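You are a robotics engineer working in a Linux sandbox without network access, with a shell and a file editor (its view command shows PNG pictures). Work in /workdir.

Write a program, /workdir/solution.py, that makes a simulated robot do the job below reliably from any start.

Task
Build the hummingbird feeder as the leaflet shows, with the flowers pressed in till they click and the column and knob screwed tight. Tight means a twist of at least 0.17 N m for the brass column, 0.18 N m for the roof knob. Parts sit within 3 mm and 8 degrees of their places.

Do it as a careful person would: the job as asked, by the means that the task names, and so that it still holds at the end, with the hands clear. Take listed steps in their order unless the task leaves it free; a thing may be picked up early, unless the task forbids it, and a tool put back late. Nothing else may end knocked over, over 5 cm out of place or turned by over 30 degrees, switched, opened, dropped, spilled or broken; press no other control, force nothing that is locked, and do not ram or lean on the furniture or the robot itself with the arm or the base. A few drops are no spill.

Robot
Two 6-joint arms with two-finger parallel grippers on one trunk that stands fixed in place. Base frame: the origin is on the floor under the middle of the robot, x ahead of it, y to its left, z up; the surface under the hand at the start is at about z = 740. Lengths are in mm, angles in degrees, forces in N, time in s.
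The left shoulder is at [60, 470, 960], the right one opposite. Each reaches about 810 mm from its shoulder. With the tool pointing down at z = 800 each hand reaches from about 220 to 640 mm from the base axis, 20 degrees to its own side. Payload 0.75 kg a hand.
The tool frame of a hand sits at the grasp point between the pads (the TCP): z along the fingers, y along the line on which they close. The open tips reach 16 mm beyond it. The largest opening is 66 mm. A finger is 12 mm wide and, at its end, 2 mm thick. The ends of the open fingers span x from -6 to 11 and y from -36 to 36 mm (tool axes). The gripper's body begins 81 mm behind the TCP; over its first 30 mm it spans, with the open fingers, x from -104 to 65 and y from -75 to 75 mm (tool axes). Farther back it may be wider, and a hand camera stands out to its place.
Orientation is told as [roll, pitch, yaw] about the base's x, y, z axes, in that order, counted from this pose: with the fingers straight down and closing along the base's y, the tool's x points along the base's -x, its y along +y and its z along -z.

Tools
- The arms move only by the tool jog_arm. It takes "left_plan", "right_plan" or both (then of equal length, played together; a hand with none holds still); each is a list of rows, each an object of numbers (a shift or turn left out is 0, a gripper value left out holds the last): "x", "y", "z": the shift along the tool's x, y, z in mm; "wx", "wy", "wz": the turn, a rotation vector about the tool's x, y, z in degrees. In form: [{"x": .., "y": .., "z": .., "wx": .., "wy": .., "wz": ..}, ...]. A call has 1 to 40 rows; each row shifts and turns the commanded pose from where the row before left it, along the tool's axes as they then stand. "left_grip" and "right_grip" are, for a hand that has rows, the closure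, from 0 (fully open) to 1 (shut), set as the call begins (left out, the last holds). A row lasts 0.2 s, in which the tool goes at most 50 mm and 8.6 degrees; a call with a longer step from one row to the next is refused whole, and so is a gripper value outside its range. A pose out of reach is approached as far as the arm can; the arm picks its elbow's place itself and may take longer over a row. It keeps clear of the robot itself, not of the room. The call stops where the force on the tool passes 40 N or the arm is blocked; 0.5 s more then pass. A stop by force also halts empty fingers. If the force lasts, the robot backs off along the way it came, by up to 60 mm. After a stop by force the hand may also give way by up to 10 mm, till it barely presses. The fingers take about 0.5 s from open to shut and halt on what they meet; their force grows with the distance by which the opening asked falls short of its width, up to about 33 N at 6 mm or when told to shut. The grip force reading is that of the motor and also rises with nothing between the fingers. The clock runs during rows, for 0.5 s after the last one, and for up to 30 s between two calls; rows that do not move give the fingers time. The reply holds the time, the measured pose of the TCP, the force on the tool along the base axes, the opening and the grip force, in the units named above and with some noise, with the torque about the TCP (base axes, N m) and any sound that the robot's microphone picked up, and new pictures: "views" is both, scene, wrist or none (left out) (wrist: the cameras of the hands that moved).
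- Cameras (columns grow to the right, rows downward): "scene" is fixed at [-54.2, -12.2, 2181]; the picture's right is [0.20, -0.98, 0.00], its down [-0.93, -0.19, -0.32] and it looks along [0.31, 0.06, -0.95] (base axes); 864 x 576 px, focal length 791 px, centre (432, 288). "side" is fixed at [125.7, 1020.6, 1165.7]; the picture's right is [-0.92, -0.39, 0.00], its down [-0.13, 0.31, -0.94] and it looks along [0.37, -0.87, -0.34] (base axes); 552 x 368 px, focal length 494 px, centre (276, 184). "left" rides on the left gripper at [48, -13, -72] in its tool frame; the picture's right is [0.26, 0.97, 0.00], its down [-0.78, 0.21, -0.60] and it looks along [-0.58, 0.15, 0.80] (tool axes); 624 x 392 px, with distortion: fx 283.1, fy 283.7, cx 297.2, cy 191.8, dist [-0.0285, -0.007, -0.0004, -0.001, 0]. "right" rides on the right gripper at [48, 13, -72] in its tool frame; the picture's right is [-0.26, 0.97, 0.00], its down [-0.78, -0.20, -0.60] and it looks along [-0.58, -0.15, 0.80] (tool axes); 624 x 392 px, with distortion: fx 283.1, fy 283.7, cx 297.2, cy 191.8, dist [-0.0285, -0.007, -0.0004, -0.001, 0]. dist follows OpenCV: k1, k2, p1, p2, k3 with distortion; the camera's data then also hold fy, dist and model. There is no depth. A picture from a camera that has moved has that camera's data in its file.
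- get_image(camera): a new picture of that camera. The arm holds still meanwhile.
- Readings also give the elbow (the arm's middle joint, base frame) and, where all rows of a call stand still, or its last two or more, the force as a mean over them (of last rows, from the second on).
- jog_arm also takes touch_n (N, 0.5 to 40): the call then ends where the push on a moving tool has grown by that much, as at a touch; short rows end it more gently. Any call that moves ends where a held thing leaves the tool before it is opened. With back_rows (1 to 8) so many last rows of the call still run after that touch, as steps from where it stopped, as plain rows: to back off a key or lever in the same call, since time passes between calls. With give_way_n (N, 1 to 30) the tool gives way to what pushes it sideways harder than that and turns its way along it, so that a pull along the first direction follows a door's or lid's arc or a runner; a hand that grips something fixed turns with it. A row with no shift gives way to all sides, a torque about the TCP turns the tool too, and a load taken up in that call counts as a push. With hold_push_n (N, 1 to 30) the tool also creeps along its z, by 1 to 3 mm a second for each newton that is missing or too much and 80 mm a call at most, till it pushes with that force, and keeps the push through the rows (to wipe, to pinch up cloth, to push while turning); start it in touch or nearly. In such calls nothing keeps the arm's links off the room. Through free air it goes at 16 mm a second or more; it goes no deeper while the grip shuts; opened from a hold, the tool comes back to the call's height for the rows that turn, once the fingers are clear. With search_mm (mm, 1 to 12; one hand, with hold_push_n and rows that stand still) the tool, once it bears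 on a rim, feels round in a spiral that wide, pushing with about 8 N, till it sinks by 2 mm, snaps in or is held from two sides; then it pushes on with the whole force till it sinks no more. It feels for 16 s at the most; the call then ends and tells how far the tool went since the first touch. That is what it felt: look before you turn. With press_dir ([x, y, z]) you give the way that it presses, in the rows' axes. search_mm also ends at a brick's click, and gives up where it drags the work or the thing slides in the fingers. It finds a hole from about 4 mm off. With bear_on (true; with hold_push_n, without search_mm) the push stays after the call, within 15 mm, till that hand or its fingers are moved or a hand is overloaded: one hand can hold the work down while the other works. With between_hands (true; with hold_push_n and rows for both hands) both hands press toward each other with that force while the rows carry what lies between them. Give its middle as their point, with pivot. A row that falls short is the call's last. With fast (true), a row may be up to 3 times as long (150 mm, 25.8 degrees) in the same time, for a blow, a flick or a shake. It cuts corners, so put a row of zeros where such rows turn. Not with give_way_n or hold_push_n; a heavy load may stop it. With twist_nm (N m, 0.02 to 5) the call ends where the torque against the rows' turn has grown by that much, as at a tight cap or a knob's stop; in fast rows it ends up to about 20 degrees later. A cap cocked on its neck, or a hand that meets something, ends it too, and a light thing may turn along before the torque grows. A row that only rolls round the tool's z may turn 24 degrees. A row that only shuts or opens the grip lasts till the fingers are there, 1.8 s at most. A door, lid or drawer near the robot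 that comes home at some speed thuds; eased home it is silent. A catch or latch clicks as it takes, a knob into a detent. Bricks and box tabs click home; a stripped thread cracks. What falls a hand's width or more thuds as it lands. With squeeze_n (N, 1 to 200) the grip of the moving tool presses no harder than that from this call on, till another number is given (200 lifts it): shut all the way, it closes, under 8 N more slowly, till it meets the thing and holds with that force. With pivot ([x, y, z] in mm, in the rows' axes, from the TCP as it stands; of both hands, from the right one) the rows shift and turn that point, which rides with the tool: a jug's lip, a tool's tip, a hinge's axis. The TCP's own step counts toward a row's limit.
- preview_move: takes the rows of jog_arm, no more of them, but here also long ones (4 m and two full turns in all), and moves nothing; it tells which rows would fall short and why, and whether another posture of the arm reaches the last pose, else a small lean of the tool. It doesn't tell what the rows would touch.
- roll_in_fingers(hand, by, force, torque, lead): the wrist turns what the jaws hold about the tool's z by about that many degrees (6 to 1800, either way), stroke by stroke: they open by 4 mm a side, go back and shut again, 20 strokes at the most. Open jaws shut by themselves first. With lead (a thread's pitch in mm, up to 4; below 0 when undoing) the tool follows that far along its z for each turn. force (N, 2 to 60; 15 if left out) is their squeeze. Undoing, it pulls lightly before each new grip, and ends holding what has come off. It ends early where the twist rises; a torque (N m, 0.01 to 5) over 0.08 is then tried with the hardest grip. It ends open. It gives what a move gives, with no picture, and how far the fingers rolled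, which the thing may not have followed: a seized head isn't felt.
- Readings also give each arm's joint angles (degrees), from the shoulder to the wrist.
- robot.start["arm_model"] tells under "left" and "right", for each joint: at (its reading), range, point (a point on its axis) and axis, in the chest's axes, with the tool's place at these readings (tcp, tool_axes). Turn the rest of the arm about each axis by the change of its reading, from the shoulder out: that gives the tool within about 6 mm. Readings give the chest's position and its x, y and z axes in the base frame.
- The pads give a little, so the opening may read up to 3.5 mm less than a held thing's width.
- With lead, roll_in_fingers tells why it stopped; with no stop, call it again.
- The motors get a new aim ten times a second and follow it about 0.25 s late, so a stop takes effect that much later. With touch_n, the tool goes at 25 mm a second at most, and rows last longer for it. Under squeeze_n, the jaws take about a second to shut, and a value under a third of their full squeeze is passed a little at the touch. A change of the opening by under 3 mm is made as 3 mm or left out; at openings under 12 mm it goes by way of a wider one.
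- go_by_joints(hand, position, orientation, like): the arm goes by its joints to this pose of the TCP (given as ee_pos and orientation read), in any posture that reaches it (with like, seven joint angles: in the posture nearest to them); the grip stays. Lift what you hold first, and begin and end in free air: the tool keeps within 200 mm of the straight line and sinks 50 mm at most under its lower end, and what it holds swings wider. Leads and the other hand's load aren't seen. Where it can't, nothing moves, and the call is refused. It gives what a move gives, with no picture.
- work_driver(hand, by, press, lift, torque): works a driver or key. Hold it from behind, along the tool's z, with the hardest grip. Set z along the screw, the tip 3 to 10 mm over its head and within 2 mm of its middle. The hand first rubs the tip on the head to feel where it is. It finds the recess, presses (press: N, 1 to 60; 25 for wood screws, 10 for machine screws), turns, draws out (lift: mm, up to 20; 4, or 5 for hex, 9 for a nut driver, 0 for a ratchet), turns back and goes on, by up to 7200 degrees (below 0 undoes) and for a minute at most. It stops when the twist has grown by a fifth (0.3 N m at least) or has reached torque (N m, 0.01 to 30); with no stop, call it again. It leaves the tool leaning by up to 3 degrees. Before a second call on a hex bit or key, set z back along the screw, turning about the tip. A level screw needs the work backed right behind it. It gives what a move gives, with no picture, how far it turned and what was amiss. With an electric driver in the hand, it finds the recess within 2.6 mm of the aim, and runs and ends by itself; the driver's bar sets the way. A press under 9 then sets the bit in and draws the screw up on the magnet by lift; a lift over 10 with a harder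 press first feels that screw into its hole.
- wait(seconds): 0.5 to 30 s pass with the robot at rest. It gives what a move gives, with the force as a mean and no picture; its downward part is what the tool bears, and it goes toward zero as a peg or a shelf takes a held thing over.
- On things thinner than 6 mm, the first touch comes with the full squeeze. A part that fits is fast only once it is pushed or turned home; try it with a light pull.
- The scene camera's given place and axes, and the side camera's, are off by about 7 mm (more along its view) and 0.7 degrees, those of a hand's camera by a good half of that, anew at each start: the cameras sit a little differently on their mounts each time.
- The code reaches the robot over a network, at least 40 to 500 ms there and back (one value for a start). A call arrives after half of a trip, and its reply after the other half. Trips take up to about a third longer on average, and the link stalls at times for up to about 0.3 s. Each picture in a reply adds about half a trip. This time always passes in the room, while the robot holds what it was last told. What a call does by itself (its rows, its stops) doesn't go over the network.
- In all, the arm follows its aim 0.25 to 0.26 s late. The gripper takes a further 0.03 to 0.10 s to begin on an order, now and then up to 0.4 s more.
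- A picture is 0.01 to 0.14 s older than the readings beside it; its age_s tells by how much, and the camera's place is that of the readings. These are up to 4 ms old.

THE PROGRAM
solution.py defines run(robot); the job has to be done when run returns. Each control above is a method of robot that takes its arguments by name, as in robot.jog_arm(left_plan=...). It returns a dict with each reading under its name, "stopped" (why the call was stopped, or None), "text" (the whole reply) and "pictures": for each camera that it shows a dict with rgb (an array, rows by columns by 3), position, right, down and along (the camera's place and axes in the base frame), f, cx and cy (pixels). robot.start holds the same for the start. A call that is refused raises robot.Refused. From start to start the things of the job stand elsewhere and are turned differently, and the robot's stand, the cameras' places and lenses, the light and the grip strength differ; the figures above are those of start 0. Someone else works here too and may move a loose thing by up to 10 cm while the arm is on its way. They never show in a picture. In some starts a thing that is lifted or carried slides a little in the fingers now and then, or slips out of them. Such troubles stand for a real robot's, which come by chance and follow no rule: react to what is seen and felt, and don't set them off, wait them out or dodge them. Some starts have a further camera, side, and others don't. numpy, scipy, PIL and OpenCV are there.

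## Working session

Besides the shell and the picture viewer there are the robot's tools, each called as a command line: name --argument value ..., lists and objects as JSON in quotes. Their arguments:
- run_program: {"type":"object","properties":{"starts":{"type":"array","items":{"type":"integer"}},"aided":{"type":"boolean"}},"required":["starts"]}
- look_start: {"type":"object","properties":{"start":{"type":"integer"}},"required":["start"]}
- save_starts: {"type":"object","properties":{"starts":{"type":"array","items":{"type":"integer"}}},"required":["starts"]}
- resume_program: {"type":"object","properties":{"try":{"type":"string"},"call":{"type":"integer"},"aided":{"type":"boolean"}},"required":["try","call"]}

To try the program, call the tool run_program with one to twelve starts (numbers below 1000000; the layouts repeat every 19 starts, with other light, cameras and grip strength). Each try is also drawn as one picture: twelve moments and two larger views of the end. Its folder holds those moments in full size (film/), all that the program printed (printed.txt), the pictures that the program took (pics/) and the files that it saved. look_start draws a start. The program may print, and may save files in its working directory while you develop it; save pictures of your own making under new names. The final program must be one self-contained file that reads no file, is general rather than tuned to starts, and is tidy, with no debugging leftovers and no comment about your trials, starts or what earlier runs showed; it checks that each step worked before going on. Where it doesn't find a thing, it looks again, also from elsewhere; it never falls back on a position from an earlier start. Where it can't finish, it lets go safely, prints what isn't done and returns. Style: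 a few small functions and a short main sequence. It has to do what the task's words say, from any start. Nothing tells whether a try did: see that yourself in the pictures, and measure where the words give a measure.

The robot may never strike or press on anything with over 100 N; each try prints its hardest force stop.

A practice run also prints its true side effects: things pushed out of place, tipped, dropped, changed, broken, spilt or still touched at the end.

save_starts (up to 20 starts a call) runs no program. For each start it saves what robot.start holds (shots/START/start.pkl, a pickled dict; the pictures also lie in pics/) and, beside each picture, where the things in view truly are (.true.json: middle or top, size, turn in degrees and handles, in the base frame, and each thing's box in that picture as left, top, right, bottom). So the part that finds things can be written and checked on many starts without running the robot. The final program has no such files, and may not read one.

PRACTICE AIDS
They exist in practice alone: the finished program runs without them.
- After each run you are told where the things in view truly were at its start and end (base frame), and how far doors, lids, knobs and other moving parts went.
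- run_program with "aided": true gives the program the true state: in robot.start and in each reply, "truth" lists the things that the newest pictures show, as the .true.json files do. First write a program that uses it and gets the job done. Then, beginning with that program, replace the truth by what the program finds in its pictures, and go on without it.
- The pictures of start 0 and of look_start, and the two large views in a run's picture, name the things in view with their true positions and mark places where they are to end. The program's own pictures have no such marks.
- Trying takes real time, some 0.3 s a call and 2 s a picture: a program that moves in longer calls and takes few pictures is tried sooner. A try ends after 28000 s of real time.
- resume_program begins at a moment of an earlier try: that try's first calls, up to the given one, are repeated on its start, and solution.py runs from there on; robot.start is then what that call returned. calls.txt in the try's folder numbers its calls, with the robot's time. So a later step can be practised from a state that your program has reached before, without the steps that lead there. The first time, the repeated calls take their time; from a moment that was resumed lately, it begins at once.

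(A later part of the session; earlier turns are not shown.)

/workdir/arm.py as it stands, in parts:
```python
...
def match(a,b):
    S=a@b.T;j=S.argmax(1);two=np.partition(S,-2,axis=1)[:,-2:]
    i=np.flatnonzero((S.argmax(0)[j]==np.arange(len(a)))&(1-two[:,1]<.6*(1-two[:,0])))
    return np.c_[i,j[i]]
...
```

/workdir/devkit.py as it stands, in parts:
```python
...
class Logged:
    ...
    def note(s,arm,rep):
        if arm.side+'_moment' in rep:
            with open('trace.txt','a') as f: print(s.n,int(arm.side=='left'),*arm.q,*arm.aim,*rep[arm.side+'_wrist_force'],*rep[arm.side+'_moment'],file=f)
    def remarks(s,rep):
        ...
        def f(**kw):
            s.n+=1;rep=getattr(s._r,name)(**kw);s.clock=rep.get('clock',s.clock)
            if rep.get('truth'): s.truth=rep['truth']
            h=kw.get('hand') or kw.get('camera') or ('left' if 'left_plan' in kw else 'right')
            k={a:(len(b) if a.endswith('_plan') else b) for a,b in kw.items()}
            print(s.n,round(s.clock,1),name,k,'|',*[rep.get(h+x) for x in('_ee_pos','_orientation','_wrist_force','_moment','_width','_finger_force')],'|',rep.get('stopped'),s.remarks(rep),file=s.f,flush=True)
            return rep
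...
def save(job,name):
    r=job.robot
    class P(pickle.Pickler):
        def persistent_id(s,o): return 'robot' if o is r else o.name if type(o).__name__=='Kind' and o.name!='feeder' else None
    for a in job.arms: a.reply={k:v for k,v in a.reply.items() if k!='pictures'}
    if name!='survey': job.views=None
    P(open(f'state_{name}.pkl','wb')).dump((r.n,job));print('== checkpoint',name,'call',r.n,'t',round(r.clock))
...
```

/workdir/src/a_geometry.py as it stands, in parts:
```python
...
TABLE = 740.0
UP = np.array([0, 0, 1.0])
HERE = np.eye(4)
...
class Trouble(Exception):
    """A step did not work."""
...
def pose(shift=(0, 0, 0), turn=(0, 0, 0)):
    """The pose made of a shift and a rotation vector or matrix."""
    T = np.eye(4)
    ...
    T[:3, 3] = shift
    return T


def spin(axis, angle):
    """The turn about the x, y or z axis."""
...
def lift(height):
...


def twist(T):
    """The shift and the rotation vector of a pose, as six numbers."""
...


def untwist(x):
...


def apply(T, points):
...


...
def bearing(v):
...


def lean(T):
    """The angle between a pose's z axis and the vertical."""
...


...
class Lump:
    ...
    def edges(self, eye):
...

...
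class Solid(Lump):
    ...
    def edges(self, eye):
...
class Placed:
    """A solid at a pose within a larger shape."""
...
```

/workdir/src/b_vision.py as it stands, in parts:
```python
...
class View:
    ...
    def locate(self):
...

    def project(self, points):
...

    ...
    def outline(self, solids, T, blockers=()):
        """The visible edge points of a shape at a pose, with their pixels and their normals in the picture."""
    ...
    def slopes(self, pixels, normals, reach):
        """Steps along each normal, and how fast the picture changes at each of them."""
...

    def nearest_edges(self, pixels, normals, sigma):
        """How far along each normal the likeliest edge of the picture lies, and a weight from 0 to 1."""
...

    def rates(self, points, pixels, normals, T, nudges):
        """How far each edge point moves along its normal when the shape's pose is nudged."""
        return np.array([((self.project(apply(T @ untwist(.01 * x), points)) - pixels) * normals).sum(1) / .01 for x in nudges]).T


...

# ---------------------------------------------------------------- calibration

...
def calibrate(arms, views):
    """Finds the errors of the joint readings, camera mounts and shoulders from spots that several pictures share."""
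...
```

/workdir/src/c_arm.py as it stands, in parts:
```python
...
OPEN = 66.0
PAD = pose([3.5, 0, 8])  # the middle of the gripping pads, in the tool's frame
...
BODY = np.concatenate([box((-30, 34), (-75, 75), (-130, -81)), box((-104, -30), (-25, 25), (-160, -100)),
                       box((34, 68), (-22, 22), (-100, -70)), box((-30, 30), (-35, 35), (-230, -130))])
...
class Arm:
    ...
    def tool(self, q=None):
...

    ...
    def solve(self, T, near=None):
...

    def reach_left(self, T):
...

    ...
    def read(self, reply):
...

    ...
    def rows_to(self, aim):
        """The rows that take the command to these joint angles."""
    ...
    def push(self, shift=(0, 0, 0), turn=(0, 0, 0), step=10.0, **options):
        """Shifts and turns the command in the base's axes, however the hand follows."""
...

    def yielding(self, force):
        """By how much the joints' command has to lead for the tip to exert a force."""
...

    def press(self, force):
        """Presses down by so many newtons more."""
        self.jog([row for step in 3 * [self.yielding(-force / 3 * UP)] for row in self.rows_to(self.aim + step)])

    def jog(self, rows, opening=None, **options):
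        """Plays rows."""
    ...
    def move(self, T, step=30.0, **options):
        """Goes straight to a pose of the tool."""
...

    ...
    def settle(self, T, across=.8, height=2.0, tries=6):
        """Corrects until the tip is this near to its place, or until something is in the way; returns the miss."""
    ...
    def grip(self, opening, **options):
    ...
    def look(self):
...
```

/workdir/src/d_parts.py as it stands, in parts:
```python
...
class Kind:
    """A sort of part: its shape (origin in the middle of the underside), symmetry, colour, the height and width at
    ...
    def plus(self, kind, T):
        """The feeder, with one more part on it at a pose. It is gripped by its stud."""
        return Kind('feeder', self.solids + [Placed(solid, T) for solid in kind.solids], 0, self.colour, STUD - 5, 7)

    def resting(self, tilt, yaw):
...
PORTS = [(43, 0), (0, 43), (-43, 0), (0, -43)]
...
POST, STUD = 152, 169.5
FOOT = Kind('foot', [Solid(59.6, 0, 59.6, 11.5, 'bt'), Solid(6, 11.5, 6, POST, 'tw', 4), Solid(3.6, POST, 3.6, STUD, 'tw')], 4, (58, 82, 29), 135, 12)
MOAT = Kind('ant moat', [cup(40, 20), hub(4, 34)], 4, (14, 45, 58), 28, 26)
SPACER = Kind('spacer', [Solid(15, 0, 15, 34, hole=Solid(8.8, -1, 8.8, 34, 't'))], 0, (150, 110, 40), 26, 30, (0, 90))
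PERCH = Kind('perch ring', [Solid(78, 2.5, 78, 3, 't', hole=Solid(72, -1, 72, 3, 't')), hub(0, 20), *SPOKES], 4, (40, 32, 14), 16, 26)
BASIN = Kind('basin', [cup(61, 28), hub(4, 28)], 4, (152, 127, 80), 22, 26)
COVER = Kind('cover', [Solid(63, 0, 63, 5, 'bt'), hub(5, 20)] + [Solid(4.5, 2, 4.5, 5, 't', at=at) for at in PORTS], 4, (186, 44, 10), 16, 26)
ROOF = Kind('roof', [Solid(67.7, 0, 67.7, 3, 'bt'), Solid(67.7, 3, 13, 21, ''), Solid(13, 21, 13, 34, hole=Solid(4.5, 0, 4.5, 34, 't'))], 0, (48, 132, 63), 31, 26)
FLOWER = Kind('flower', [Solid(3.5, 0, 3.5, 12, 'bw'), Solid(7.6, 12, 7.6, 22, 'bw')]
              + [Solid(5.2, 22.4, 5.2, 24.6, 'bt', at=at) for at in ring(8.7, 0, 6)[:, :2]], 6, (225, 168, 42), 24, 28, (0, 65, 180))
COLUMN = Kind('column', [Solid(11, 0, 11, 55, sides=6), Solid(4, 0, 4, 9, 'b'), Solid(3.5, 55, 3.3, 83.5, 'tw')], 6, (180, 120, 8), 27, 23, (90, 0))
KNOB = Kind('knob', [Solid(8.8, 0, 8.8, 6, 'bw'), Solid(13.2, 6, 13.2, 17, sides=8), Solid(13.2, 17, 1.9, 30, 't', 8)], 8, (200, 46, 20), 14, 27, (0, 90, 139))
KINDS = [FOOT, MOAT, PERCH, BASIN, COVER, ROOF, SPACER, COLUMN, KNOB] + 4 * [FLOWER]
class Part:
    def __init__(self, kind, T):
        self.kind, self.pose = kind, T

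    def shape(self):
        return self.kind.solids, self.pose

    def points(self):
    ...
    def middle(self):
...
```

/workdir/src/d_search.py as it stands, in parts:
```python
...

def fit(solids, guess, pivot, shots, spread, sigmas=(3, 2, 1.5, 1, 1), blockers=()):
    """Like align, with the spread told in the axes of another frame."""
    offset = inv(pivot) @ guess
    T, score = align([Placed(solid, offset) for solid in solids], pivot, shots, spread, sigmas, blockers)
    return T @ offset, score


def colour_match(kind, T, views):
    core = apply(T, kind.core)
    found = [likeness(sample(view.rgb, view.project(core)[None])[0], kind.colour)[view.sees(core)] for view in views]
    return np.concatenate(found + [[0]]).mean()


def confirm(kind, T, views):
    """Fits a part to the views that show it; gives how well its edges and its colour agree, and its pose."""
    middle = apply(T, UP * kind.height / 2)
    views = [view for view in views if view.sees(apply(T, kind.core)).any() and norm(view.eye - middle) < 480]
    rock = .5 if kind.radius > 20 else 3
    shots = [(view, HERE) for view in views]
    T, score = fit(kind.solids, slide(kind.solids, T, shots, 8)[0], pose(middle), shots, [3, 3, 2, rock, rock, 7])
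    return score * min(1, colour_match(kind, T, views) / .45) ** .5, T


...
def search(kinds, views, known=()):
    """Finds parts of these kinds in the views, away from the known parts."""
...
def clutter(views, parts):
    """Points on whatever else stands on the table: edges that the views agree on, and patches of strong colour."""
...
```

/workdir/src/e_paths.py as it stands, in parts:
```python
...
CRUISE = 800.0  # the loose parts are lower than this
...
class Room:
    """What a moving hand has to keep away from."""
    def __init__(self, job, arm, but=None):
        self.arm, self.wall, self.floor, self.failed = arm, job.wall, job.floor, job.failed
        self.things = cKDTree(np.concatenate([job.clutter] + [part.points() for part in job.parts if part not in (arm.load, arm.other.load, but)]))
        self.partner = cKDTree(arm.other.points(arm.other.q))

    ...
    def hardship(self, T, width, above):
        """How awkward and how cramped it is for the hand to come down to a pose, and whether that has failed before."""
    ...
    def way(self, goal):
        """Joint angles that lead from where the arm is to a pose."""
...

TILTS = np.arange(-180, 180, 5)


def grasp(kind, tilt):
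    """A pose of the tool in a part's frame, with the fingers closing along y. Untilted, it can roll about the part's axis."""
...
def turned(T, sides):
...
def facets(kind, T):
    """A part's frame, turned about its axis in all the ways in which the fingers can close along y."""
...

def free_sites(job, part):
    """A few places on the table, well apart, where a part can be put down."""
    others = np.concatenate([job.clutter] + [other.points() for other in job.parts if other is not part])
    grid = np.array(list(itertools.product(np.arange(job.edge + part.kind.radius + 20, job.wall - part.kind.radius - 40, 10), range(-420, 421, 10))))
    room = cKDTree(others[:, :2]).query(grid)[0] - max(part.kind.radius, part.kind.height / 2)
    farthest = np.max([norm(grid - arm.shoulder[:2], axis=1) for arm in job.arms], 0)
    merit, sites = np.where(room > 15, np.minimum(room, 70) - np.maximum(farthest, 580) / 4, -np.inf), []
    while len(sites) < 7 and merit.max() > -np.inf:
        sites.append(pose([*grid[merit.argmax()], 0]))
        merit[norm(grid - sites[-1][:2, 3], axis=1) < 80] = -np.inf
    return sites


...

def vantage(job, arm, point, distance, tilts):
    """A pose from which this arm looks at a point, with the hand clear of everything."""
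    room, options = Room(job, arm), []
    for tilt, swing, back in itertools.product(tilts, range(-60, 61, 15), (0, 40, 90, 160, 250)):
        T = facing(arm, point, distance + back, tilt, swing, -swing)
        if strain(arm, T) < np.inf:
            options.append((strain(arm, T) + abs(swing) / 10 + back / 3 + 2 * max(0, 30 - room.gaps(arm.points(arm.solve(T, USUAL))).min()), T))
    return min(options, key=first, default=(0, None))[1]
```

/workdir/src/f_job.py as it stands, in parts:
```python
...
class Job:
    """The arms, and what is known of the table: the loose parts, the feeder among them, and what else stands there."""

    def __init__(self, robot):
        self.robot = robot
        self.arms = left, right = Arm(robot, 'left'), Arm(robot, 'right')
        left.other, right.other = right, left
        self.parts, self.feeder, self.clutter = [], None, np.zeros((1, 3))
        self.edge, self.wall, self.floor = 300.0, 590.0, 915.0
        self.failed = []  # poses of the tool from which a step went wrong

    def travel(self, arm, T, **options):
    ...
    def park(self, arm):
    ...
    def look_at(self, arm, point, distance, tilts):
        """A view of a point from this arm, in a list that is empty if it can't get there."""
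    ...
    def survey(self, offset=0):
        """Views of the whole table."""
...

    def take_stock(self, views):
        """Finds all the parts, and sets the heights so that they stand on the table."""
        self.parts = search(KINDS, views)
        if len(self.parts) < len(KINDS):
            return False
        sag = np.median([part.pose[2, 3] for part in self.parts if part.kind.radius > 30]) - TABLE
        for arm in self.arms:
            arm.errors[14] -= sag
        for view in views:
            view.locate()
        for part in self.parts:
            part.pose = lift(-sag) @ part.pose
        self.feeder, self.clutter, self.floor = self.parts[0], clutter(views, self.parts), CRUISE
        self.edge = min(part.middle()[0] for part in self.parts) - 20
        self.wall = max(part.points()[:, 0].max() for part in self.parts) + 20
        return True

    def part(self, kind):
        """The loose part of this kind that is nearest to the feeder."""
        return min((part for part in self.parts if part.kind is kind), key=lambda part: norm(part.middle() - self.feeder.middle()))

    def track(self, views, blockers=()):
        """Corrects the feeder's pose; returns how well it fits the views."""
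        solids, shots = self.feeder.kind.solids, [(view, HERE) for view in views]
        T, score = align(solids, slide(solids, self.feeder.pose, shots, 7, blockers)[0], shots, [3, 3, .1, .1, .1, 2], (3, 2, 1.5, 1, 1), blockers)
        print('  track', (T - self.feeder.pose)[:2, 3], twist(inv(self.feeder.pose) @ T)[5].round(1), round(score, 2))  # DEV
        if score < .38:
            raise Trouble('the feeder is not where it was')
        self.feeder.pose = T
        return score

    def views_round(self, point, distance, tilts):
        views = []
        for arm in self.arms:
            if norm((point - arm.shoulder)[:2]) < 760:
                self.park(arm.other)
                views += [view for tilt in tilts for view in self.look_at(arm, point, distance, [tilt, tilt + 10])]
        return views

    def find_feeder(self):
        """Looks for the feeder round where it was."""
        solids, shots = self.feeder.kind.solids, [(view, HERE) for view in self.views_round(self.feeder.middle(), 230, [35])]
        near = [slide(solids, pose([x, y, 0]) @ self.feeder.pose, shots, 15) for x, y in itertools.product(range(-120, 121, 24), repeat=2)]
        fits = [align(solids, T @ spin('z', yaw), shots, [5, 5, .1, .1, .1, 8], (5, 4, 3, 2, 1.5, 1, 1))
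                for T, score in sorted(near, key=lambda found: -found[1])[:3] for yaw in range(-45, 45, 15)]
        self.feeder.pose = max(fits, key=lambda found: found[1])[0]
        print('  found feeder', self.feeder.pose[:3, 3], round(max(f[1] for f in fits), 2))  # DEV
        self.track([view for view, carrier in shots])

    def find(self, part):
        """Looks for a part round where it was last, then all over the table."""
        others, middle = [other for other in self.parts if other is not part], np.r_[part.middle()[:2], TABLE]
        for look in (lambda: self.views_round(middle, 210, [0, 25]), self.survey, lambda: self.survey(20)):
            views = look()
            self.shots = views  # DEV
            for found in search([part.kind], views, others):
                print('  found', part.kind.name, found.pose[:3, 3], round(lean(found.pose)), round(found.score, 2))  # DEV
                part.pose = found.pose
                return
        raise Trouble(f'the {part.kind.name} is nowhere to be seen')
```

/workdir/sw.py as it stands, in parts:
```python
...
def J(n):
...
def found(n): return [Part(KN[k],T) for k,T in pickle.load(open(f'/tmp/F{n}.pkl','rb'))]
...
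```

```bash
cd /workdir; cp -r src old/src_c4
python3 - <<'E'
s=open('src/b_vision.py').read()
a=s.index("    def rates(self");b=s.index("# ---------------------------------------------------------------- calibration")
s=s[:a]+'''    def rates(self, points, pixels, normals, nudged):
        """How far each edge point moves along its normal when the shape takes these poses, each nudged by .01."""
        return np.array([((self.project(apply(T, points)) - pixels) * normals).sum(1) / .01 for T in nudged])


def sample(image, pixels):
    return cv2.remap(image, pixels.astype(np.float32), None, cv2.INTER_LINEAR, borderMode=cv2.BORDER_REPLICATE)


def slide(solids, T, views, reach, blockers=()):
    """Tries every level shift of a shape within reach; gives the score and the shift that meets the most edges."""
    shifts = np.array(list(itertools.product(np.linspace(-reach, reach, 21), repeat=2)))
    score, count = np.zeros(len(shifts)), 5
    for view in views:
        points, pixels, normals = view.outline(solids, T, blockers)
        if len(points):
            moves = (shifts @ view.rates(points, pixels, normals, [pose(.01 * e) @ T for e in np.eye(3)[:2]])).T
            steps, slope = view.slopes(pixels, normals, min(60, np.abs(moves).max()))
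            index = np.clip(np.rint(2 * (moves - steps[0])).astype(int), 0, len(steps) - 1)
            score += np.take_along_axis(slope / (slope + 10), index, 1).sum(0)
            count += len(points)
    return score.max() / count, pose([*shifts[score.argmax()], 0])


def adjust(shapes, views, place, spread, sigmas=(3, 2, 1.5, 1, 1)):
    """Finds the numbers x that lay the shapes' edges on those of the pictures; also gives each shape's share of edges that match.

    place(x)[i][k] is the pose of shape k in view i. `spread` tells how far from zero each number may be.
    """
    x, spread = np.zeros(len(spread)), np.array(spread, float)
    for sigma in sigmas:
        poses, nudged = place(x), [place(x + .01 * e) for e in np.eye(len(x))]
        stiffness, pull, matched = np.diag(spread ** -2), -x / spread ** 2, np.zeros((len(shapes), 2))
        for (i, view), (k, solids) in itertools.product(enumerate(views), enumerate(shapes)):
            points, pixels, normals = view.outline(solids, poses[i][k], [other for n, other in enumerate(zip(shapes, poses[i])) if n != k])
            if len(points):
                offset, weight = view.nearest_edges(pixels, normals, sigma)
                rates = view.rates(points, pixels, normals, [other[i][k] for other in nudged]) / sigma
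                stiffness, pull = stiffness + rates * weight @ rates.T, pull + rates * weight @ offset / sigma
                matched[k] += weight.sum(), len(weight)
        x = x + np.linalg.solve(stiffness, pull)
    return x, matched[:, 0] / (matched[:, 1] + 5)


def fit(solids, guess, pivot, views, spread, **options):
    """Fits one shape to the views; gives its score and its pose. The spread is told in the axes of the pivot."""
    offset = inv(pivot) @ guess
    x, scores = adjust([solids], views, lambda x: [[pivot @ untwist(x) @ offset]] * len(views), spread, **options)
    return scores[0], pivot @ untwist(x) @ offset


'''+s[b:]
open('src/b_vision.py','w').write(s)

s=open('src/d_search.py').read()
a=s.index("def fit(solids");b=s.index("def colour_match")
s=s[:a]+s[b:]
s=s.replace("""    shots = [(view, HERE) for view in views]
    T, score = fit(kind.solids, slide(kind.solids, T, shots, 8)[0], pose(middle), shots, [3, 3, 2, rock, rock, 7])
""","""    score, T = fit(kind.solids, slide(kind.solids, T, views, 8)[1] @ T, pose(middle), views, [3, 3, 2, rock, rock, 7])
""")
open('src/d_search.py','w').write(s)

s=open('src/d_parts.py').read()
s=s.replace('''        """The feeder, with one more part on it at a pose. It is gripped by its stud."""
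        return Kind('feeder', self.solids + [Placed(solid, T) for solid in kind.solids], 0, self.colour, STUD - 5, 7)
''','''        """This kind with another part fixed to it at a pose."""
        return Kind(self.name, self.solids + [Placed(solid, T) for solid in kind.solids], self.sides, self.colour, self.grip, self.width)
''')
s=s.replace("""        self.kind, self.pose = kind, T

    def shape(self):
        return self.kind.solids, self.pose
""","""        self.kind, self.pose = kind, T
        self.level = 0  # its height in the feeder
""")
s=s.replace("(58, 82, 29), 135, 12)","(58, 82, 29), 135, 12)")
open('src/d_parts.py','w').write(s)

s=open('src/c_arm.py').read()
s=s.replace('''    def press(self, force):
        """Presses down by so many newtons more."""
        self.jog([row for step in 3 * [self.yielding(-force / 3 * UP)] for row in self.rows_to(self.aim + step)])
''','''    def steer(self, aim):
        """Eases the command over to these joint angles."""
        self.jog([row for step in np.linspace(self.aim, aim, 4)[1:] for row in self.rows_to(step)])

    def press(self, force):
        """Presses straight down by so many newtons more."""
        self.steer(self.aim + self.yielding(-force * UP))
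''')
open('src/c_arm.py','w').write(s)

s=open('src/e_paths.py').read()
a=s.index("def free_sites");b=s.index("def vantage")
s=s[:a]+'''def lane(job, sites):
    """The foot's way from where it is to each of these sites."""
    now = job.foot.pose[:2, 3]
    return now + np.linspace(0, 1, 15)[:, None, None] * (sites - now)


def leeway(job, kind, spots, sites):
    """How much farther than needed a part at these spots is from the feeder at these sites, and from its way there."""
    to_site, to_lane = norm(spots - sites, axis=1), norm(spots - lane(job, sites), axis=2)
    size = max(kind.radius, kind.height / 2)
    needed = {MOAT: 105, SPACER: 110, PERCH: 146}.get(kind, 130 if kind.radius < 20 else kind.radius + 86)
    return np.minimum(to_site - needed, to_lane.min(0) + 1 - np.minimum(size + 72, np.maximum(to_lane[0], size + 60)))


def building_site(job):
    """Where the feeder is best built: both hands reach it, one of them from straight above, and little is in the way."""
    sites = np.array([job.foot.pose[:2, 3], *itertools.product(np.arange(job.edge + 65, job.wall - 75, 5), range(-200, 201, 5))])
    far = np.array([norm(sites - arm.shoulder[:2], axis=1) for arm in job.arms])
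    room = cKDTree(job.clutter[:, :2]).query(lane(job, sites))[0]
    cost = (np.maximum(0, far.min(0) - 512) ** 2 / 8 + np.maximum(0, far.max(0) - 630) ** 2 / 100 + norm(sites - sites[0], axis=1) / 10
            + 3 * np.maximum(0, np.minimum(72, room[0]) - room.min(0)) ** 2)
    for part in job.loose:
        spare = leeway(job, part.kind, part.middle()[:2], sites)
        cost += np.where(spare < 0, 20 if part.kind is FLOWER else 30, np.maximum(0, 15 - spare) / 2)
    print('  site', sites[0], '->', sites[cost.argmin()], far[:, cost.argmin()].round(), cost.min().round(), 'room', room[:, cost.argmin()].min().round())  # DEV
    return sites[cost.argmin()]


def free_places(job, part):
    """A few places on the table, well apart, where a part can be put down."""
    kind, size = part.kind, max(part.kind.radius, part.kind.height / 2)
    others = np.concatenate([job.clutter] + [other.points() for other in job.loose + job.built if other is not part])
    spots = np.array(list(itertools.product(np.arange(job.edge + size + 15, job.wall - size - 30, 10), range(-450, 451, 10))))
    room = np.minimum(cKDTree(others[:, :2]).query(spots)[0] - size, leeway(job, kind, spots, job.site[None]) + 5)
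    merit, places = np.where(room > 12, np.minimum(room, 60) - norm(spots - job.site, axis=1) / 12, -np.inf), []
    while len(places) < 7 and merit.max() > -np.inf:
        places.append(pose([*spots[merit.argmax()], 0]))
        merit[norm(spots - places[-1][:2, 3], axis=1) < 80] = -np.inf
    return places


def rests(job, part, tilts):
    """Ways to put a part down at these tilts, each given as the frames in which it can be gripped there."""
    kind = part.kind
    return [facets(kind, place @ kind.resting(tilt, yaw)) if tilt else turned(place @ kind.resting(0, 0), 12)
            for place in free_places(job, part) for tilt in tilts for yaw in (range(0, 360, 45) if tilt else [0])]


def plan(job, part, goals, above, preference=lambda tilts: abs(tilts) / 5):
    """The arm and the grasp to take a part with, the pose to bring it to, and whether that is one of the goals.

    If no grasp serves well both where the part lies and at a goal, it is first brought to a free place on the table.
    """
    kind, rooms = part.kind, [Room(job, arm, but=part) for arm in job.arms]

    def costs(frames, above):
        table = np.array([[[room.hardship(F @ grasp(kind, tilt), kind.width + 9, above) for F in frames] for tilt in TILTS] for room in rooms])
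        return table.min(2), np.array(frames)[table.argmin(2)]

    (here, frames), (there, ends) = costs(facets(kind, part.pose), 40), costs(goals, above)
    there += preference(TILTS)
    routes = [(here + there, ends)]
    if (here + there).min() > here.min() + there.min() + RELAY and part in job.loose:
        stops = [costs(rest, 35) for rest in rests(job, part, {0, kind.lying * (lean(part.pose) > 25)})]
        onward = [(cost + there).min() for cost, stop in stops]
        onward = [min([last] + [(cost + other).min() + RELAY + rest for (other, _), rest in zip(stops, onward)]) for (cost, _), last in zip(stops, onward)]
        routes += [(here + cost + RELAY + rest, stop) for (cost, stop), rest in zip(stops, onward)]
    total, goals = min(routes, key=lambda route: route[0].min())
    best = np.unravel_index(total.argmin(), total.shape)
    if total[best] > 400:
        raise Trouble(f'no way to grasp the {kind.name}')
    arm, turn = job.arms[best[0]], inv(part.pose) @ frames[best]
    G = turn @ grasp(kind, TILTS[best[1]])
    print('  plan', kind.name, arm.side, 'tilt', TILTS[best[1]], 'final' if goals is ends else 'RELAY', goals[best][:3, 3].round(), 'cost %.0f here %.0f' % (total[best], here[best]))  # DEV
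    return arm, G, goals[best] @ inv(turn), goals is ends


'''+s[b:]
s=s.replace("TILTS = np.arange(-180, 180, 5)\n","TILTS = np.arange(-180, 180, 5)\nRELAY = 40  # the cost of putting a part down to grip it anew\n")
s=s.replace("for part in job.parts if part not in (arm.load","for part in job.loose + job.built if part not in (arm.load")
open('src/e_paths.py','w').write(s)

s=open('src/f_job.py').read()
s=s.replace("the loose parts, the feeder among them, and what else stands there","the parts, loose or built into the feeder, and what else stands there")
s=s.replace("        self.parts, self.feeder, self.clutter = [], None, np.zeros((1, 3))\n","        self.loose, self.built, self.clutter = [], [], np.zeros((1, 3))\n        self.foot = self.site = self.busy = None  # busy is the part that was last reached for\n")
a=s.index("    def take_stock");b=s.index("    def views_round")
s=s[:a]+'''    def take_stock(self, views):
        """Finds all the parts, and sets the heights so that they stand on the table."""
        parts = search(KINDS, views)
        if len(parts) < len(KINDS):
            return False
        sag = np.median([part.pose[2, 3] for part in parts if part.kind.radius > 30]) - TABLE
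        for arm in self.arms:
            arm.errors[14] -= sag
        for view in views:
            view.locate()
        for part in parts:
            part.pose = lift(-sag) @ part.pose
        self.foot, self.built, self.loose = parts[0], parts[:1], parts[1:]
        self.clutter, self.floor, self.site = clutter(views, parts), CRUISE, self.foot.pose[:2, 3]
        self.edge = min(part.middle()[0] for part in parts) - 20
        self.wall = max(part.points()[:, 0].max() for part in parts) + 20
        return True

    def next_part(self, kind):
        """The loose part of this kind that is nearest to the feeder."""
        return min((part for part in self.loose if part.kind is kind), key=lambda part: norm(part.middle() - self.foot.middle()))

    def line_up(self, shift=HERE):
        """Sets the feeder's parts upright on one axis, each at its level; gives them as one shape."""
        x, y = (shift @ self.foot.pose)[:2, 3]
        for part in self.built:
            part.pose = pose([x, y, TABLE + part.level], bearing((shift @ part.pose)[:, 0]) * UP)
        return [Placed(solid, part.pose) for part in self.built for solid in part.kind.solids]

    def track(self, views, play=1.0):
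        """Corrects the poses of the feeder's parts and of the load, as the hand of the first view sees them; gives their scores."""
        arm = views[0].arm
        load = [(arm.load.kind.solids, arm.tool() @ arm.hold)] if arm.load else []
        self.line_up(slide(self.line_up(), HERE, views, 7, load)[1])
        axis = lift(self.built[-1].level) @ pose(self.foot.pose[:3, 3])

        def place(x):
            whole, other = (axis @ untwist(x[k:k + 6]) @ inv(axis) for k in (0, 6))
            poses = [whole @ part.pose @ pose(own[:3], spin('z', own[3])[:3, :3]) for part, own in zip(self.built, x[18:].reshape(-1, 4))]
            poses += [views[0].tool @ PAD @ untwist(x[12:18]) @ inv(PAD) @ arm.hold for _ in load]
            return [poses if view.arm is arm else [other @ T for T in poses] for view in views]

        spread = [3, 3, 1.2, .2, .2, 2] + [2, 2, 1.5, .25, .25, .25] + [1, .4, 1, .5, 1.5, .5] + [.25, .25, .3, 2.5] * len(self.built)
        spread[-2] = play
        x, scores = adjust([part.kind.solids for part in self.built] + [solids for solids, T in load], views, place, spread)
        print('  track', x[:6], 'other', x[6:9], 'hold', x[12:18] if load else '', 'yaws', x[21::4].round(1), 'z', x[-2].round(1), scores)  # DEV
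        if np.sort(scores[:len(self.built)])[-2:].mean() < .4:
            raise Trouble('the feeder is not where it was')
        poses = place(x)[0]
        for part, T in zip(self.built, poses):
            part.pose = T
        if load:
            arm.hold = inv(views[0].tool) @ poses[-1]
        return scores

'''+s[b:]
a=s.index("    def find_feeder");b=s.index("    def find(self")
s=s[:a]+'''    def find_feeder(self):
        """Looks for the feeder round where it was."""
        views, solids = self.views_round(self.foot.middle(), 230, [35]), self.line_up()
        near = [pose([x, y, 0]) for x, y in itertools.product(range(-120, 121, 24), repeat=2)]
        near = sorted(((score, shift @ T) for T in near for score, shift in [slide(solids, T, views, 15)]), key=first)[-3:]
        axis = self.foot.pose
        score, shift = max((fit(solids, T @ axis @ spin('z', yaw) @ inv(axis), T @ axis, views, [5, 5, .1, .1, .1, 8], sigmas=(5, 4, 3, 2, 1.5, 1, 1))
                            for score, T in near for yaw in range(-180, 180, 15) if abs(yaw) <= 45 or len(self.built) > 5), key=first)
        print('  found feeder', (shift @ axis)[:3, 3], twist(shift)[5].round(), round(score, 2))  # DEV
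        if score > .35:
            self.line_up(shift)
        self.track(views)

'''+s[b:]
s=s.replace("[other for other in self.parts if other is not part]","[other for other in self.loose + self.built if other is not part]")
open('src/f_job.py','w').write(s)
E
cat > src/g_steps.py <<'E'
from f_job import *  # BUILD


# ---------------------------------------------------------------- handling parts

def reach_for(job, arm, part, G):
    """Looks at a part from close by, and brings the open fingers round it."""
    kind, job.busy = part.kind, part
    back = next((back for back in (65, 50, 40) if arm.reach_left(part.pose @ G @ lift(-back)) > 10), 30)
    job.park(arm.other)
    job.travel(arm, part.pose @ G @ lift(-back), opening=OPEN)
    view = arm.look()
    if part in job.built:
        job.track([view])
    else:
        score, T = fit(kind.solids, part.pose, pose(part.middle()), [view], [3, 3, .7, .5, .5, 4], sigmas=(4, 3, 2, 1.5, 1, 1))
        print('  seen', twist(inv(part.pose) @ T), round(score, 2), round(colour_match(kind, T, [view]), 2))  # DEV
        if score < .38 or colour_match(kind, T, [view]) < .12:
            raise Trouble(f'the {kind.name} is not where it was')
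        part.pose = T
    T = part.pose @ G
    job.failed.append(T)
    arm.move(T @ lift(-25), opening=kind.width + 9)
    arm.settle(T @ lift(-25), 1.2, 4)
    arm.move(T, step=8)
    if norm(arm.settle(T, height=1.5)) > 6:
        raise Trouble(f'something keeps the fingers from the {kind.name}')


def take_hold(job, arm, part, G):
    reach_for(job, arm, part, G)
    arm.grip(0)
    print('  gripped', arm.width, arm.miss(part.pose @ G)[:3])  # DEV
    arm.load, arm.hold = part, untwist(twist(inv(arm.tool()) @ part.pose @ G) * [1, 0, 1, 0, 1, 0]) @ inv(G)
    check_width(arm)
    job.failed.pop()


def check_width(arm):
    if not -4.5 < arm.width - arm.load.kind.width < 3.5:
        raise Trouble(f'the {arm.load.kind.name} is not in the fingers')


def check_hold(arm):
    """Looks at how the load sits in the fingers; gives that view."""
    check_width(arm)
    view, pad, before = arm.look(), arm.tool() @ PAD, inv(PAD) @ arm.hold
    slips = [np.zeros(6), *itertools.product((-5, 0, 5), (0,), (0, 5), (0,), (-24, -12, 0, 12, 24), (0,))]
    fits = [fit(arm.load.kind.solids, pad @ untwist(slip) @ before, pad, [view], [2, .3, 2, .5, 3, .5]) for slip in slips]
    score, T = max([(fits[0][0] + .06, fits[0][1])] + fits[1:], key=first)
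    print('  hold', twist(inv(pad) @ T @ inv(before)), round(fits[0][0], 2), round(max(f[0] for f in fits), 2), arm.width)  # DEV
    if score < .33:
        raise Trouble(f'the {arm.load.kind.name} has shifted in the fingers')
    arm.hold = inv(arm.tool()) @ T
    return view


def withdraw(arm):
    arm.move(arm.tool() @ lift(-min(45, arm.reach_left(arm.tool()) * 1.8)), step=15)
    arm.grip(OPEN)


def release(arm):
    """Opens the fingers a little, and draws them back."""
    arm.load.pose = arm.tool() @ arm.hold
    arm.grip(arm.load.kind.width + 10)
    arm.load = None
    withdraw(arm)


def peck(arm, T, depth):
    """Sets the load down lightly at T, and tells whether it sank this deep; if not, it is raised again."""
    arm.settle(lift(4) @ T, .6, tries=4)
    hover = arm.aim
    arm.move(lift(-2) @ T, step=2)
    log = [arm.miss(T)[:3].round(1)]  # DEV
    for _ in range(3):
        if arm.miss(T)[2] < -depth:
            break
        arm.press(2.5)
        log.append(arm.miss(T)[:3].round(1))  # DEV
    print('   peck', *log, arm.reply[arm.side + '_wrist_force'])  # DEV
    sunk = arm.miss(T)[2] < -depth
    if not sunk:
        arm.steer(hover + arm.yielding(4 * UP))
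    return sunk


def set_down(job, arm, goal):
    """Puts the load on the table."""
    part = arm.load
    job.travel(arm, lift(35) @ goal @ inv(arm.hold))
    check_hold(arm)
    T = goal @ inv(arm.hold)
    arm.settle(lift(8) @ T, 1.2, 3)
    for height in (2, -1, -4):
        arm.move(lift(height) @ T, step=2)
        if arm.miss(T)[2] > height + 2:
            break
    print('  set down', arm.miss(T), arm.reply[arm.side + '_wrist_force'])  # DEV
    release(arm)
    part.pose = lift(goal[2, 3] - part.pose[2, 3]) @ part.pose


def put_aside(job, arm):
    """Puts the load down on a free place."""
    kind, room = arm.load.kind, Room(job, arm)
    goals = [place @ kind.resting(tilt, yaw) @ spin('z', side) for place in free_places(job, arm.load) for tilt in {0, kind.lying}
             for yaw in range(0, 360, 15) for side in (range(0, 360, 30) if tilt else [0])]
    set_down(job, arm, min(goals, key=lambda goal: room.hardship(goal @ inv(arm.hold), kind.width + 9, 35)))


def fetch(job, part, goals, above):
    """Takes a part so that it can be brought to one of the goals; gives the arm and that goal."""
    for _ in range(4):
        arm, G, goal, final = plan(job, part, goals, above)
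        take_hold(job, arm, part, G)
        arm.move(lift(45) @ arm.tool())
        check_width(arm)
        if final:
            return arm, goal
        set_down(job, arm, goal)
    raise Trouble(f'the {part.kind.name} does not come to hand')


def insert(job, part, base, seats, entry):
    """Brings a part over one of some seats on a part of the feeder, and gets it in where they meet, `entry` higher.

    Gives the arm and the seat.
    """
    clear = entry + (40 if base is job.foot and part.kind is not COLUMN else 28)
    arm, goal = fetch(job, part, [lift(8) @ base.pose @ seat for seat in seats], clear - 8)
    seat = inv(base.pose) @ lift(-8) @ goal
    job.travel(arm, lift(clear) @ base.pose @ seat @ inv(arm.hold))
    for _ in range(3):
        views = [check_hold(arm)] + job.look_at(arm.other, (base.pose @ seat)[:3, 3] + (entry + 10) * UP, 120, [45, 55])
        job.shots = views  # DEV
        job.track(views)
        T = lift(entry) @ base.pose @ seat @ inv(arm.hold)
        arm.settle(lift(clear - entry - 12) @ T, 1.2, 4)
        arm.move(lift(6) @ T, step=4)
        if any(peck(arm, pose(.5 * k ** .5 * spin('z', 137.5 * k)[:3, 0]) @ T, 4.5) for k in range(7)):
            return arm, seat
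        arm.move(lift(clear - entry) @ T, step=5)
    raise Trouble(f'the {part.kind.name} does not go in')


def drag(arm, goal):
    """Slides the heavy foot over the table, taking about half of its weight."""
    start = arm.tool()
    for _ in range(12):
        if arm.reply[arm.side + '_wrist_force'][2] < -8 or arm.miss(start)[2] > 2:
            break
        arm.push(4 * UP)
    for _ in range(40):
        miss = -arm.miss(goal @ inv(arm.hold))
        print('   drag', miss.round(1), arm.reply[arm.side + '_wrist_force'], arm.width)  # DEV
        if norm(miss[:2]) < 4 and abs(miss[5]) < 3:
            break
        share = min(.8, 25 / norm(miss[:2]), 12 / abs(miss[5]))
        arm.push([*miss[:2] * share, min(0, miss[2] + 2) / 2], miss[5] * share * UP, step=4)
    arm.slack = np.zeros(6)
    arm.push(arm.tool()[:3, 3] - arm.tool(arm.aim)[:3, 3] + 5 * UP, step=5)
E
cat > src/h_build.py <<'E'
from g_steps import *  # BUILD


# ---------------------------------------------------------------- the steps of the leaflet

def look_round(job):
    for offset in (0, 20, -15):
        views = job.survey(offset)
        if calibrate(job.arms, views) and job.take_stock(views):
            job.views = views  # DEV
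            return
    raise Trouble('not all parts were found')


def place_foot(job):
    """Clears a site at which a hand can screw from straight above, and slides the foot there."""
    foot, job.site = job.foot, building_site(job)
    for part in job.loose:
        if leeway(job, part.kind, part.middle()[:2], job.site[None]) < 0:
            goals = sum(rests(job, part, [part.kind.lying * (lean(part.pose) > 25)]), [])
            set_down(job, *fetch(job, part, goals, 35))
    goal = pose([*job.site, foot.pose[2, 3]], (45 + 90 * np.floor(bearing(foot.pose[:, 0]) / 90)) * UP)
    arm, G, *_ = plan(job, foot, facets(FOOT, goal)[:1], 10, lambda tilts: abs(tilts - 30))
    take_hold(job, arm, foot, G)
    drag(arm, goal)
    release(arm)
    job.track([arm.look()] + job.look_at(arm.other, apply(foot.pose, 130 * UP), 120, [40]))


def put_on(job, kind, base, entry, level):
    """Lowers a part with a hole over the post or a stud, from the height at which it enters to its level."""
    part = job.next_part(kind)
    arm, seat = insert(job, part, base, turned(lift(level - base.level), 4 * (kind.sides == 4)), entry - level)
    T = base.pose @ seat @ inv(arm.hold)
    T, height = pose([*arm.miss(T)[:2], 0]) @ T, arm.miss(T)[2]
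    body = apply(inv(arm.hold), BODY)
    low = max(1, STUD + 6 - level - body[norm(body[:, :2], axis=1) < 20, 2].min(initial=999))
    for height in np.linspace(height, low, 2 + int((height - low) / 25))[1:]:
        arm.move(lift(height) @ T, step=5)
    print('  lowered', round(low), arm.miss(T), arm.reply[arm.side + '_wrist_force'])  # DEV
    release(arm)
    job.loose.remove(part)
    job.built.append(part)
    part.level = level
    job.track([arm.look(), arm.other.look()], play=2)


def press_in(job, port):
    """Presses a flower into a port of the cover until it clicks."""
    part, cover, clicks = job.next_part(FLOWER), job.built[-1], sum(arm.clicks for arm in job.arms)
    arm, seat = insert(job, part, cover, turned(pose([*port, -7]), 0), 12)
    resting, T = arm.aim, arm.tool()
    for _ in range(10):
        if sum(arm.clicks for arm in job.arms) > clicks:
            break
        arm.press(4)
        print('   press', arm.miss(T)[:3], arm.reply[arm.side + '_wrist_force'])  # DEV
    else:
        raise Trouble('the flower does not click')
    arm.steer(resting)
    release(arm)
    job.loose.remove(part)
    cover.kind = cover.kind.plus(FLOWER, seat)
    job.track([arm.look(), arm.other.look()])


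def back_off(job):
    """Takes both hands out of the way, and puts down what they hold."""
    for arm in job.arms:
        if arm.load and (arm.load in job.built or arm.width < arm.load.kind.width - 6):
            arm.load = None
        if not arm.load:
            arm.grip(min(OPEN, arm.width + 10))
        arm.move(lift(np.clip(TABLE + 290 - arm.tool()[2, 3], 0, 60)) @ arm.tool(), step=10)
        if not arm.load:
            arm.grip(OPEN)
    for arm in job.arms:
        if arm.load:
            job.park(arm.other)
            put_aside(job, arm)


def attempt(job, step, *details):
    """Does a step; after trouble, looks where things are now and tries again."""
    for tries in range(6):
        try:
            if tries:
                back_off(job)
                job.find_feeder()
                if job.busy in job.loose:
                    job.find(job.busy)
            return step(job, *details)
        except Trouble as trouble:
            print('Trying again:', trouble)
            print('TROUBLE at call', job.robot.n)  # DEV
    raise Trouble('a step keeps going wrong')
E
python3 - <<'E'
s=open('/workdir/devkit.py').read()
s=s.replace("""        def persistent_id(s,o): return 'robot' if o is r else o.name if type(o).__name__=='Kind' and o.name!='feeder' else None""","""        def persistent_id(s,o): return 'robot' if o is r else o.name if type(o).__name__=='Kind' and o in D.KINDS else None""")
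s=s.replace("    r=job.robot\n","    r=job.robot\n    import d_parts as D\n")
open('/workdir/devkit.py','w').write(s)
E
cat > exp.py <<'E'
from devkit import *
from h_build import *
def tr(R,name): return [(t['centre'],t['yaw'],t['tilt']) for t in R.truth if name in t['name']]
E
cat > t4.py <<'E'
from sw import *
def mk(n):
    old=J(n);job=Job.__new__(Job);job.arms=old.arms;parts=found(n);job.foot=parts[0];job.built=parts[:1];job.loose=parts[1:];job.clutter=clutter(old.views,parts);job.floor=CRUISE;job.failed=[]
    job.edge=min(p.middle()[0] for p in parts)-20;job.wall=max(p.points()[:,0].max() for p in parts)+20
    return job
for n in sys.argv[1:]:
    if os.path.exists(f'/tmp/job{n}.pkl'): job=load(None,f'/tmp/job{n}.pkl')
    else:
        job=mk(int(n));job.robot=type('R',(),dict(n=0,clock=0))();job.views=None
        for a in job.arms: a.robot=job.robot
        os.chdir('/tmp');save(job,'x');os.rename('state_x.pkl',f'job{n}.pkl');os.chdir('/workdir')
    print('== start',n,round(job.edge),round(job.wall));f=job.foot
    def go(p,goals,above):
        t=time.time()
        for k in range(4):
            arm,G,goal,final=plan(job,p,goals,above);p.pose=goal
            if final: break
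        if time.time()-t>4: print('   t',round(time.time()-t))
    job.site=building_site(job)
    for p in job.loose:
        if leeway(job,p.kind,p.middle()[:2],job.site[None])<0: print('  clear',p.middle().round(),end='');go(p,sum(rests(job,p,[p.kind.lying*(lean(p.pose)>25)]),[]),35)
    goal=pose([*job.site,f.pose[2,3]],(45+90*np.floor(bearing(f.pose[:,0])/90))*UP)
    plan(job,f,facets(FOOT,goal),10,lambda t:abs(t-30));f.pose=goal
    def on(kind,seats,above):
        p=job.next_part(kind);go(p,[lift(8)@f.pose@s for s in seats],above);p.pose=lift(-8)@p.pose;job.loose.remove(p);job.built.append(p)
    for kind,level in((MOAT,18),(SPACER,52),(PERCH,86),(BASIN,106),(COVER,134)): on(kind,turned(lift(level),kind.sides),POST-level+32)
    for at in PORTS: on(FLOWER,turned(pose([*at,127]),0),32)
    on(COLUMN,turned(lift(160),0),30);on(ROOF,turned(lift(192),0),49);on(KNOB,turned(lift(232),0),26)
E
(python3 t4.py 0 3 5 6 7 > /tmp/o1 2>&1 & python3 t4.py 11 14 16 17 > /tmp/o2 2>&1; wait); cat /tmp/o1 /tmp/o2 | awk '/==|site|clear|RELAY|foot|Error|Trouble|line| t /{print;next} {c=$(NF-2); if (c>25) print}' | cut -c1-150
```

```text
== checkpoint x call 0 t 0
== start 0 308 634
  site [537.88  34.81] -> [387.52  75.  ] [513. 636.] 56.0 room 82.0
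  clear [433. 129. 755.]  plan flower left tilt 0 final [376. 410. 740.] cost 0 here 0
   t 4
  clear [407.  27. 755.]  plan flower left tilt 0 final [446. 230. 740.] cost 0 here 0
   t 4
  plan foot left tilt 35 final [388.  75. 740.] cost 16 here 7
== checkpoint x call 0 t 0
== start 3 308 634
  site [424.94  51.44] -> [383.32  75.  ] [510. 634.] 5.0 room 81.0
  plan foot left tilt 30 final [383.  75. 741.] cost 0 here 0
  plan ant moat left tilt 45 final [383.  75. 767.] cost 26 here 11
  plan flower right tilt -20 final [353.  45. 876.] cost 113 here 102
  plan column right tilt -55 final [383.  75. 909.] cost 33 here 17
  plan knob right tilt 35 final [383.  75. 981.] cost 54 here 46
== checkpoint x call 0 t 0
== start 5 273 585
  site [436.28 -39.22] -> [363.26 -60.  ] [611. 510.] 58.0 room 74.0
  clear [306.  -8. 757.]  plan knob left tilt 10 final [403.  90. 740.] cost 21 here 19
  clear [ 306. -131.  755.]  plan flower right tilt 15 final [532. -90. 740.] cost 3 here 0
  plan foot right tilt 30 final [363. -60. 740.] cost 0 here 0
  plan ant moat left tilt 35 final [363. -60. 766.] cost 59 here 8
  plan flower right tilt -20 final [394. -30. 875.] cost 86 here 76
  plan column right tilt 70 final [363. -60. 908.] cost 28 here 14
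== checkpoint x call 0 t 0
== start 6 269 583
  site [483.5   16.53] -> [333.71  40.  ] [510. 579.] 67.0 room 88.0
  clear [292.   1. 755.]  plan flower left tilt 0 final [358. 450. 740.] cost 0 here 0
   t 4
  clear [373.  22. 755.]  plan flower left tilt 0 final [318. 360. 740.] cost 0 here 0
   t 4
  plan foot left tilt 30 final [334.  40. 740.] cost 2 here 2
  plan ant moat left tilt 40 final [334.  40. 766.] cost 43 here 20
  plan column right tilt 60 final [334.  40. 908.] cost 183 here 165
== checkpoint x call 0 t 0
== start 7 268 580
  site [442.69  57.95] -> [387.82  80.  ] [509. 640.] 49.0 room 119.0
  clear [340. 130. 753.]  plan flower left tilt 0 final [327. 360. 740.] cost 0 here 0
  clear [329.  58. 753.]  plan flower left tilt 0 final [347. 450. 740.] cost 0 here 0
  plan foot left tilt 30 final [388.  80. 738.] cost 0 here 0
  plan column right tilt 55 final [388.  80. 906.] cost 83 here 69
   t 5
== checkpoint x call 0 t 0
== start 11 275 583
  site [477.12 -80.18] -> [405.44 -80.  ] [649. 521.] 48.0 room 121.0
  clear [ 344. -106.  755.]  plan flower right tilt 0 final [ 304. -210.  740.] cost 0 here 0
   t 5
  plan foot right tilt 30 final [405. -80. 740.] cost 0 here 0
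== checkpoint x call 0 t 0
== start 14 268 579
  site [459.19  10.99] -> [413.01  95.  ] [515. 666.] 79.0 room 136.0
  clear [498. 153. 750.]  plan basin left tilt 0 final [354. 450. 740.] cost 0 here 0
  clear [386. 130. 752.]  plan flower left tilt 0 final [317. 340. 740.] cost 0 here 0
  plan foot left tilt 30 final [413.  95. 736.] cost 0 here 0
== checkpoint x call 0 t 0
== start 16 267 579
  site [475.35  -2.31] -> [386.92  75.  ] [513. 636.] 47.0 room 132.0
  clear [342. 118. 758.]  plan ant moat left tilt 0 final [342. 250. 740.] cost 0 here 0
  plan foot left tilt 30 final [387.  75. 741.] cost 0 here 0
  plan ant moat left tilt 45 final [387.  75. 767.] cost 28 here 13
  plan flower right tilt 35 final [417. 105. 876.] cost 28 here 16
== checkpoint x call 0 t 0
== start 17 293 631
  site [517.02 -89.37] -> [ 377.92 -110.  ] [661. 480.] 61.0 room 76.0
  clear [353. -73. 756.]  plan knob right tilt 0 final [ 353. -270.  740.] cost 0 here 0
  plan foot right tilt 30 final [ 378. -110.  740.] cost 0 here 0
  plan column right tilt -70 final [ 378. -110.  908.] cost 81 here 66
   t 5
```

```bash
cd /workdir; python3 - <<'E'
s=open('src/h_build.py').read()
s=s.replace("""    goal = pose([*job.site, foot.pose[2, 3]], (45 + 90 * np.floor(bearing(foot.pose[:, 0]) / 90)) * UP)
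    arm, G, *_ = plan(job, foot, facets(FOOT, goal)[:1], 10, lambda tilts: abs(tilts - 30))
""","""    arm, G, goal, _ = plan(job, foot, facets(FOOT, pose([*job.site, TABLE], 45 * UP)), 10, lambda tilts: abs(tilts - 30))
""")
s=s.replace("""def back_off(job):""",'''def screw_down(job):
    """Screws the last part tight."""
    part = job.built[-1]
    arm = min(job.arms, key=lambda arm: norm(part.pose[:2, 3] - arm.shoulder[:2]))
    room = Room(job, arm, but=part)
    grasps = [inv(part.pose) @ F @ grasp(part.kind, 0) for F in facets(part.kind, part.pose)]
    reach_for(job, arm, part, min(grasps, key=lambda G: room.hardship(part.pose @ G, part.kind.width + 9, 30)))
    job.failed.pop()


def back_off(job):''')
open('src/h_build.py','w').write(s)
E
cat > solution.py <<'E'
import sys
sys.path.insert(0,'/workdir')
from exp import *
def run(robot):
    R=Logged(robot);job=Job(R);look_round(job);save(job,'survey')
    attempt(job,place_foot);save(job,'site');print(job.foot.pose[:3,3],tr(R,'foot'))
    for kind,level in((MOAT,18),(SPACER,52),(PERCH,86),(BASIN,106),(COVER,134)):
        attempt(job,put_on,kind,job.foot,POST,level);save(job,kind.name[:4].strip())
    for k,port in enumerate(PORTS):
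        attempt(job,press_in,port);save(job,f'f{k}')
    attempt(job,put_on,COLUMN,job.foot,STUD,160);save(job,'col')
    attempt(job,screw_down);save(job,'scr');print(tr(R,'column'))
E
python3 -c "import exp"
```

```text
(no output)
```

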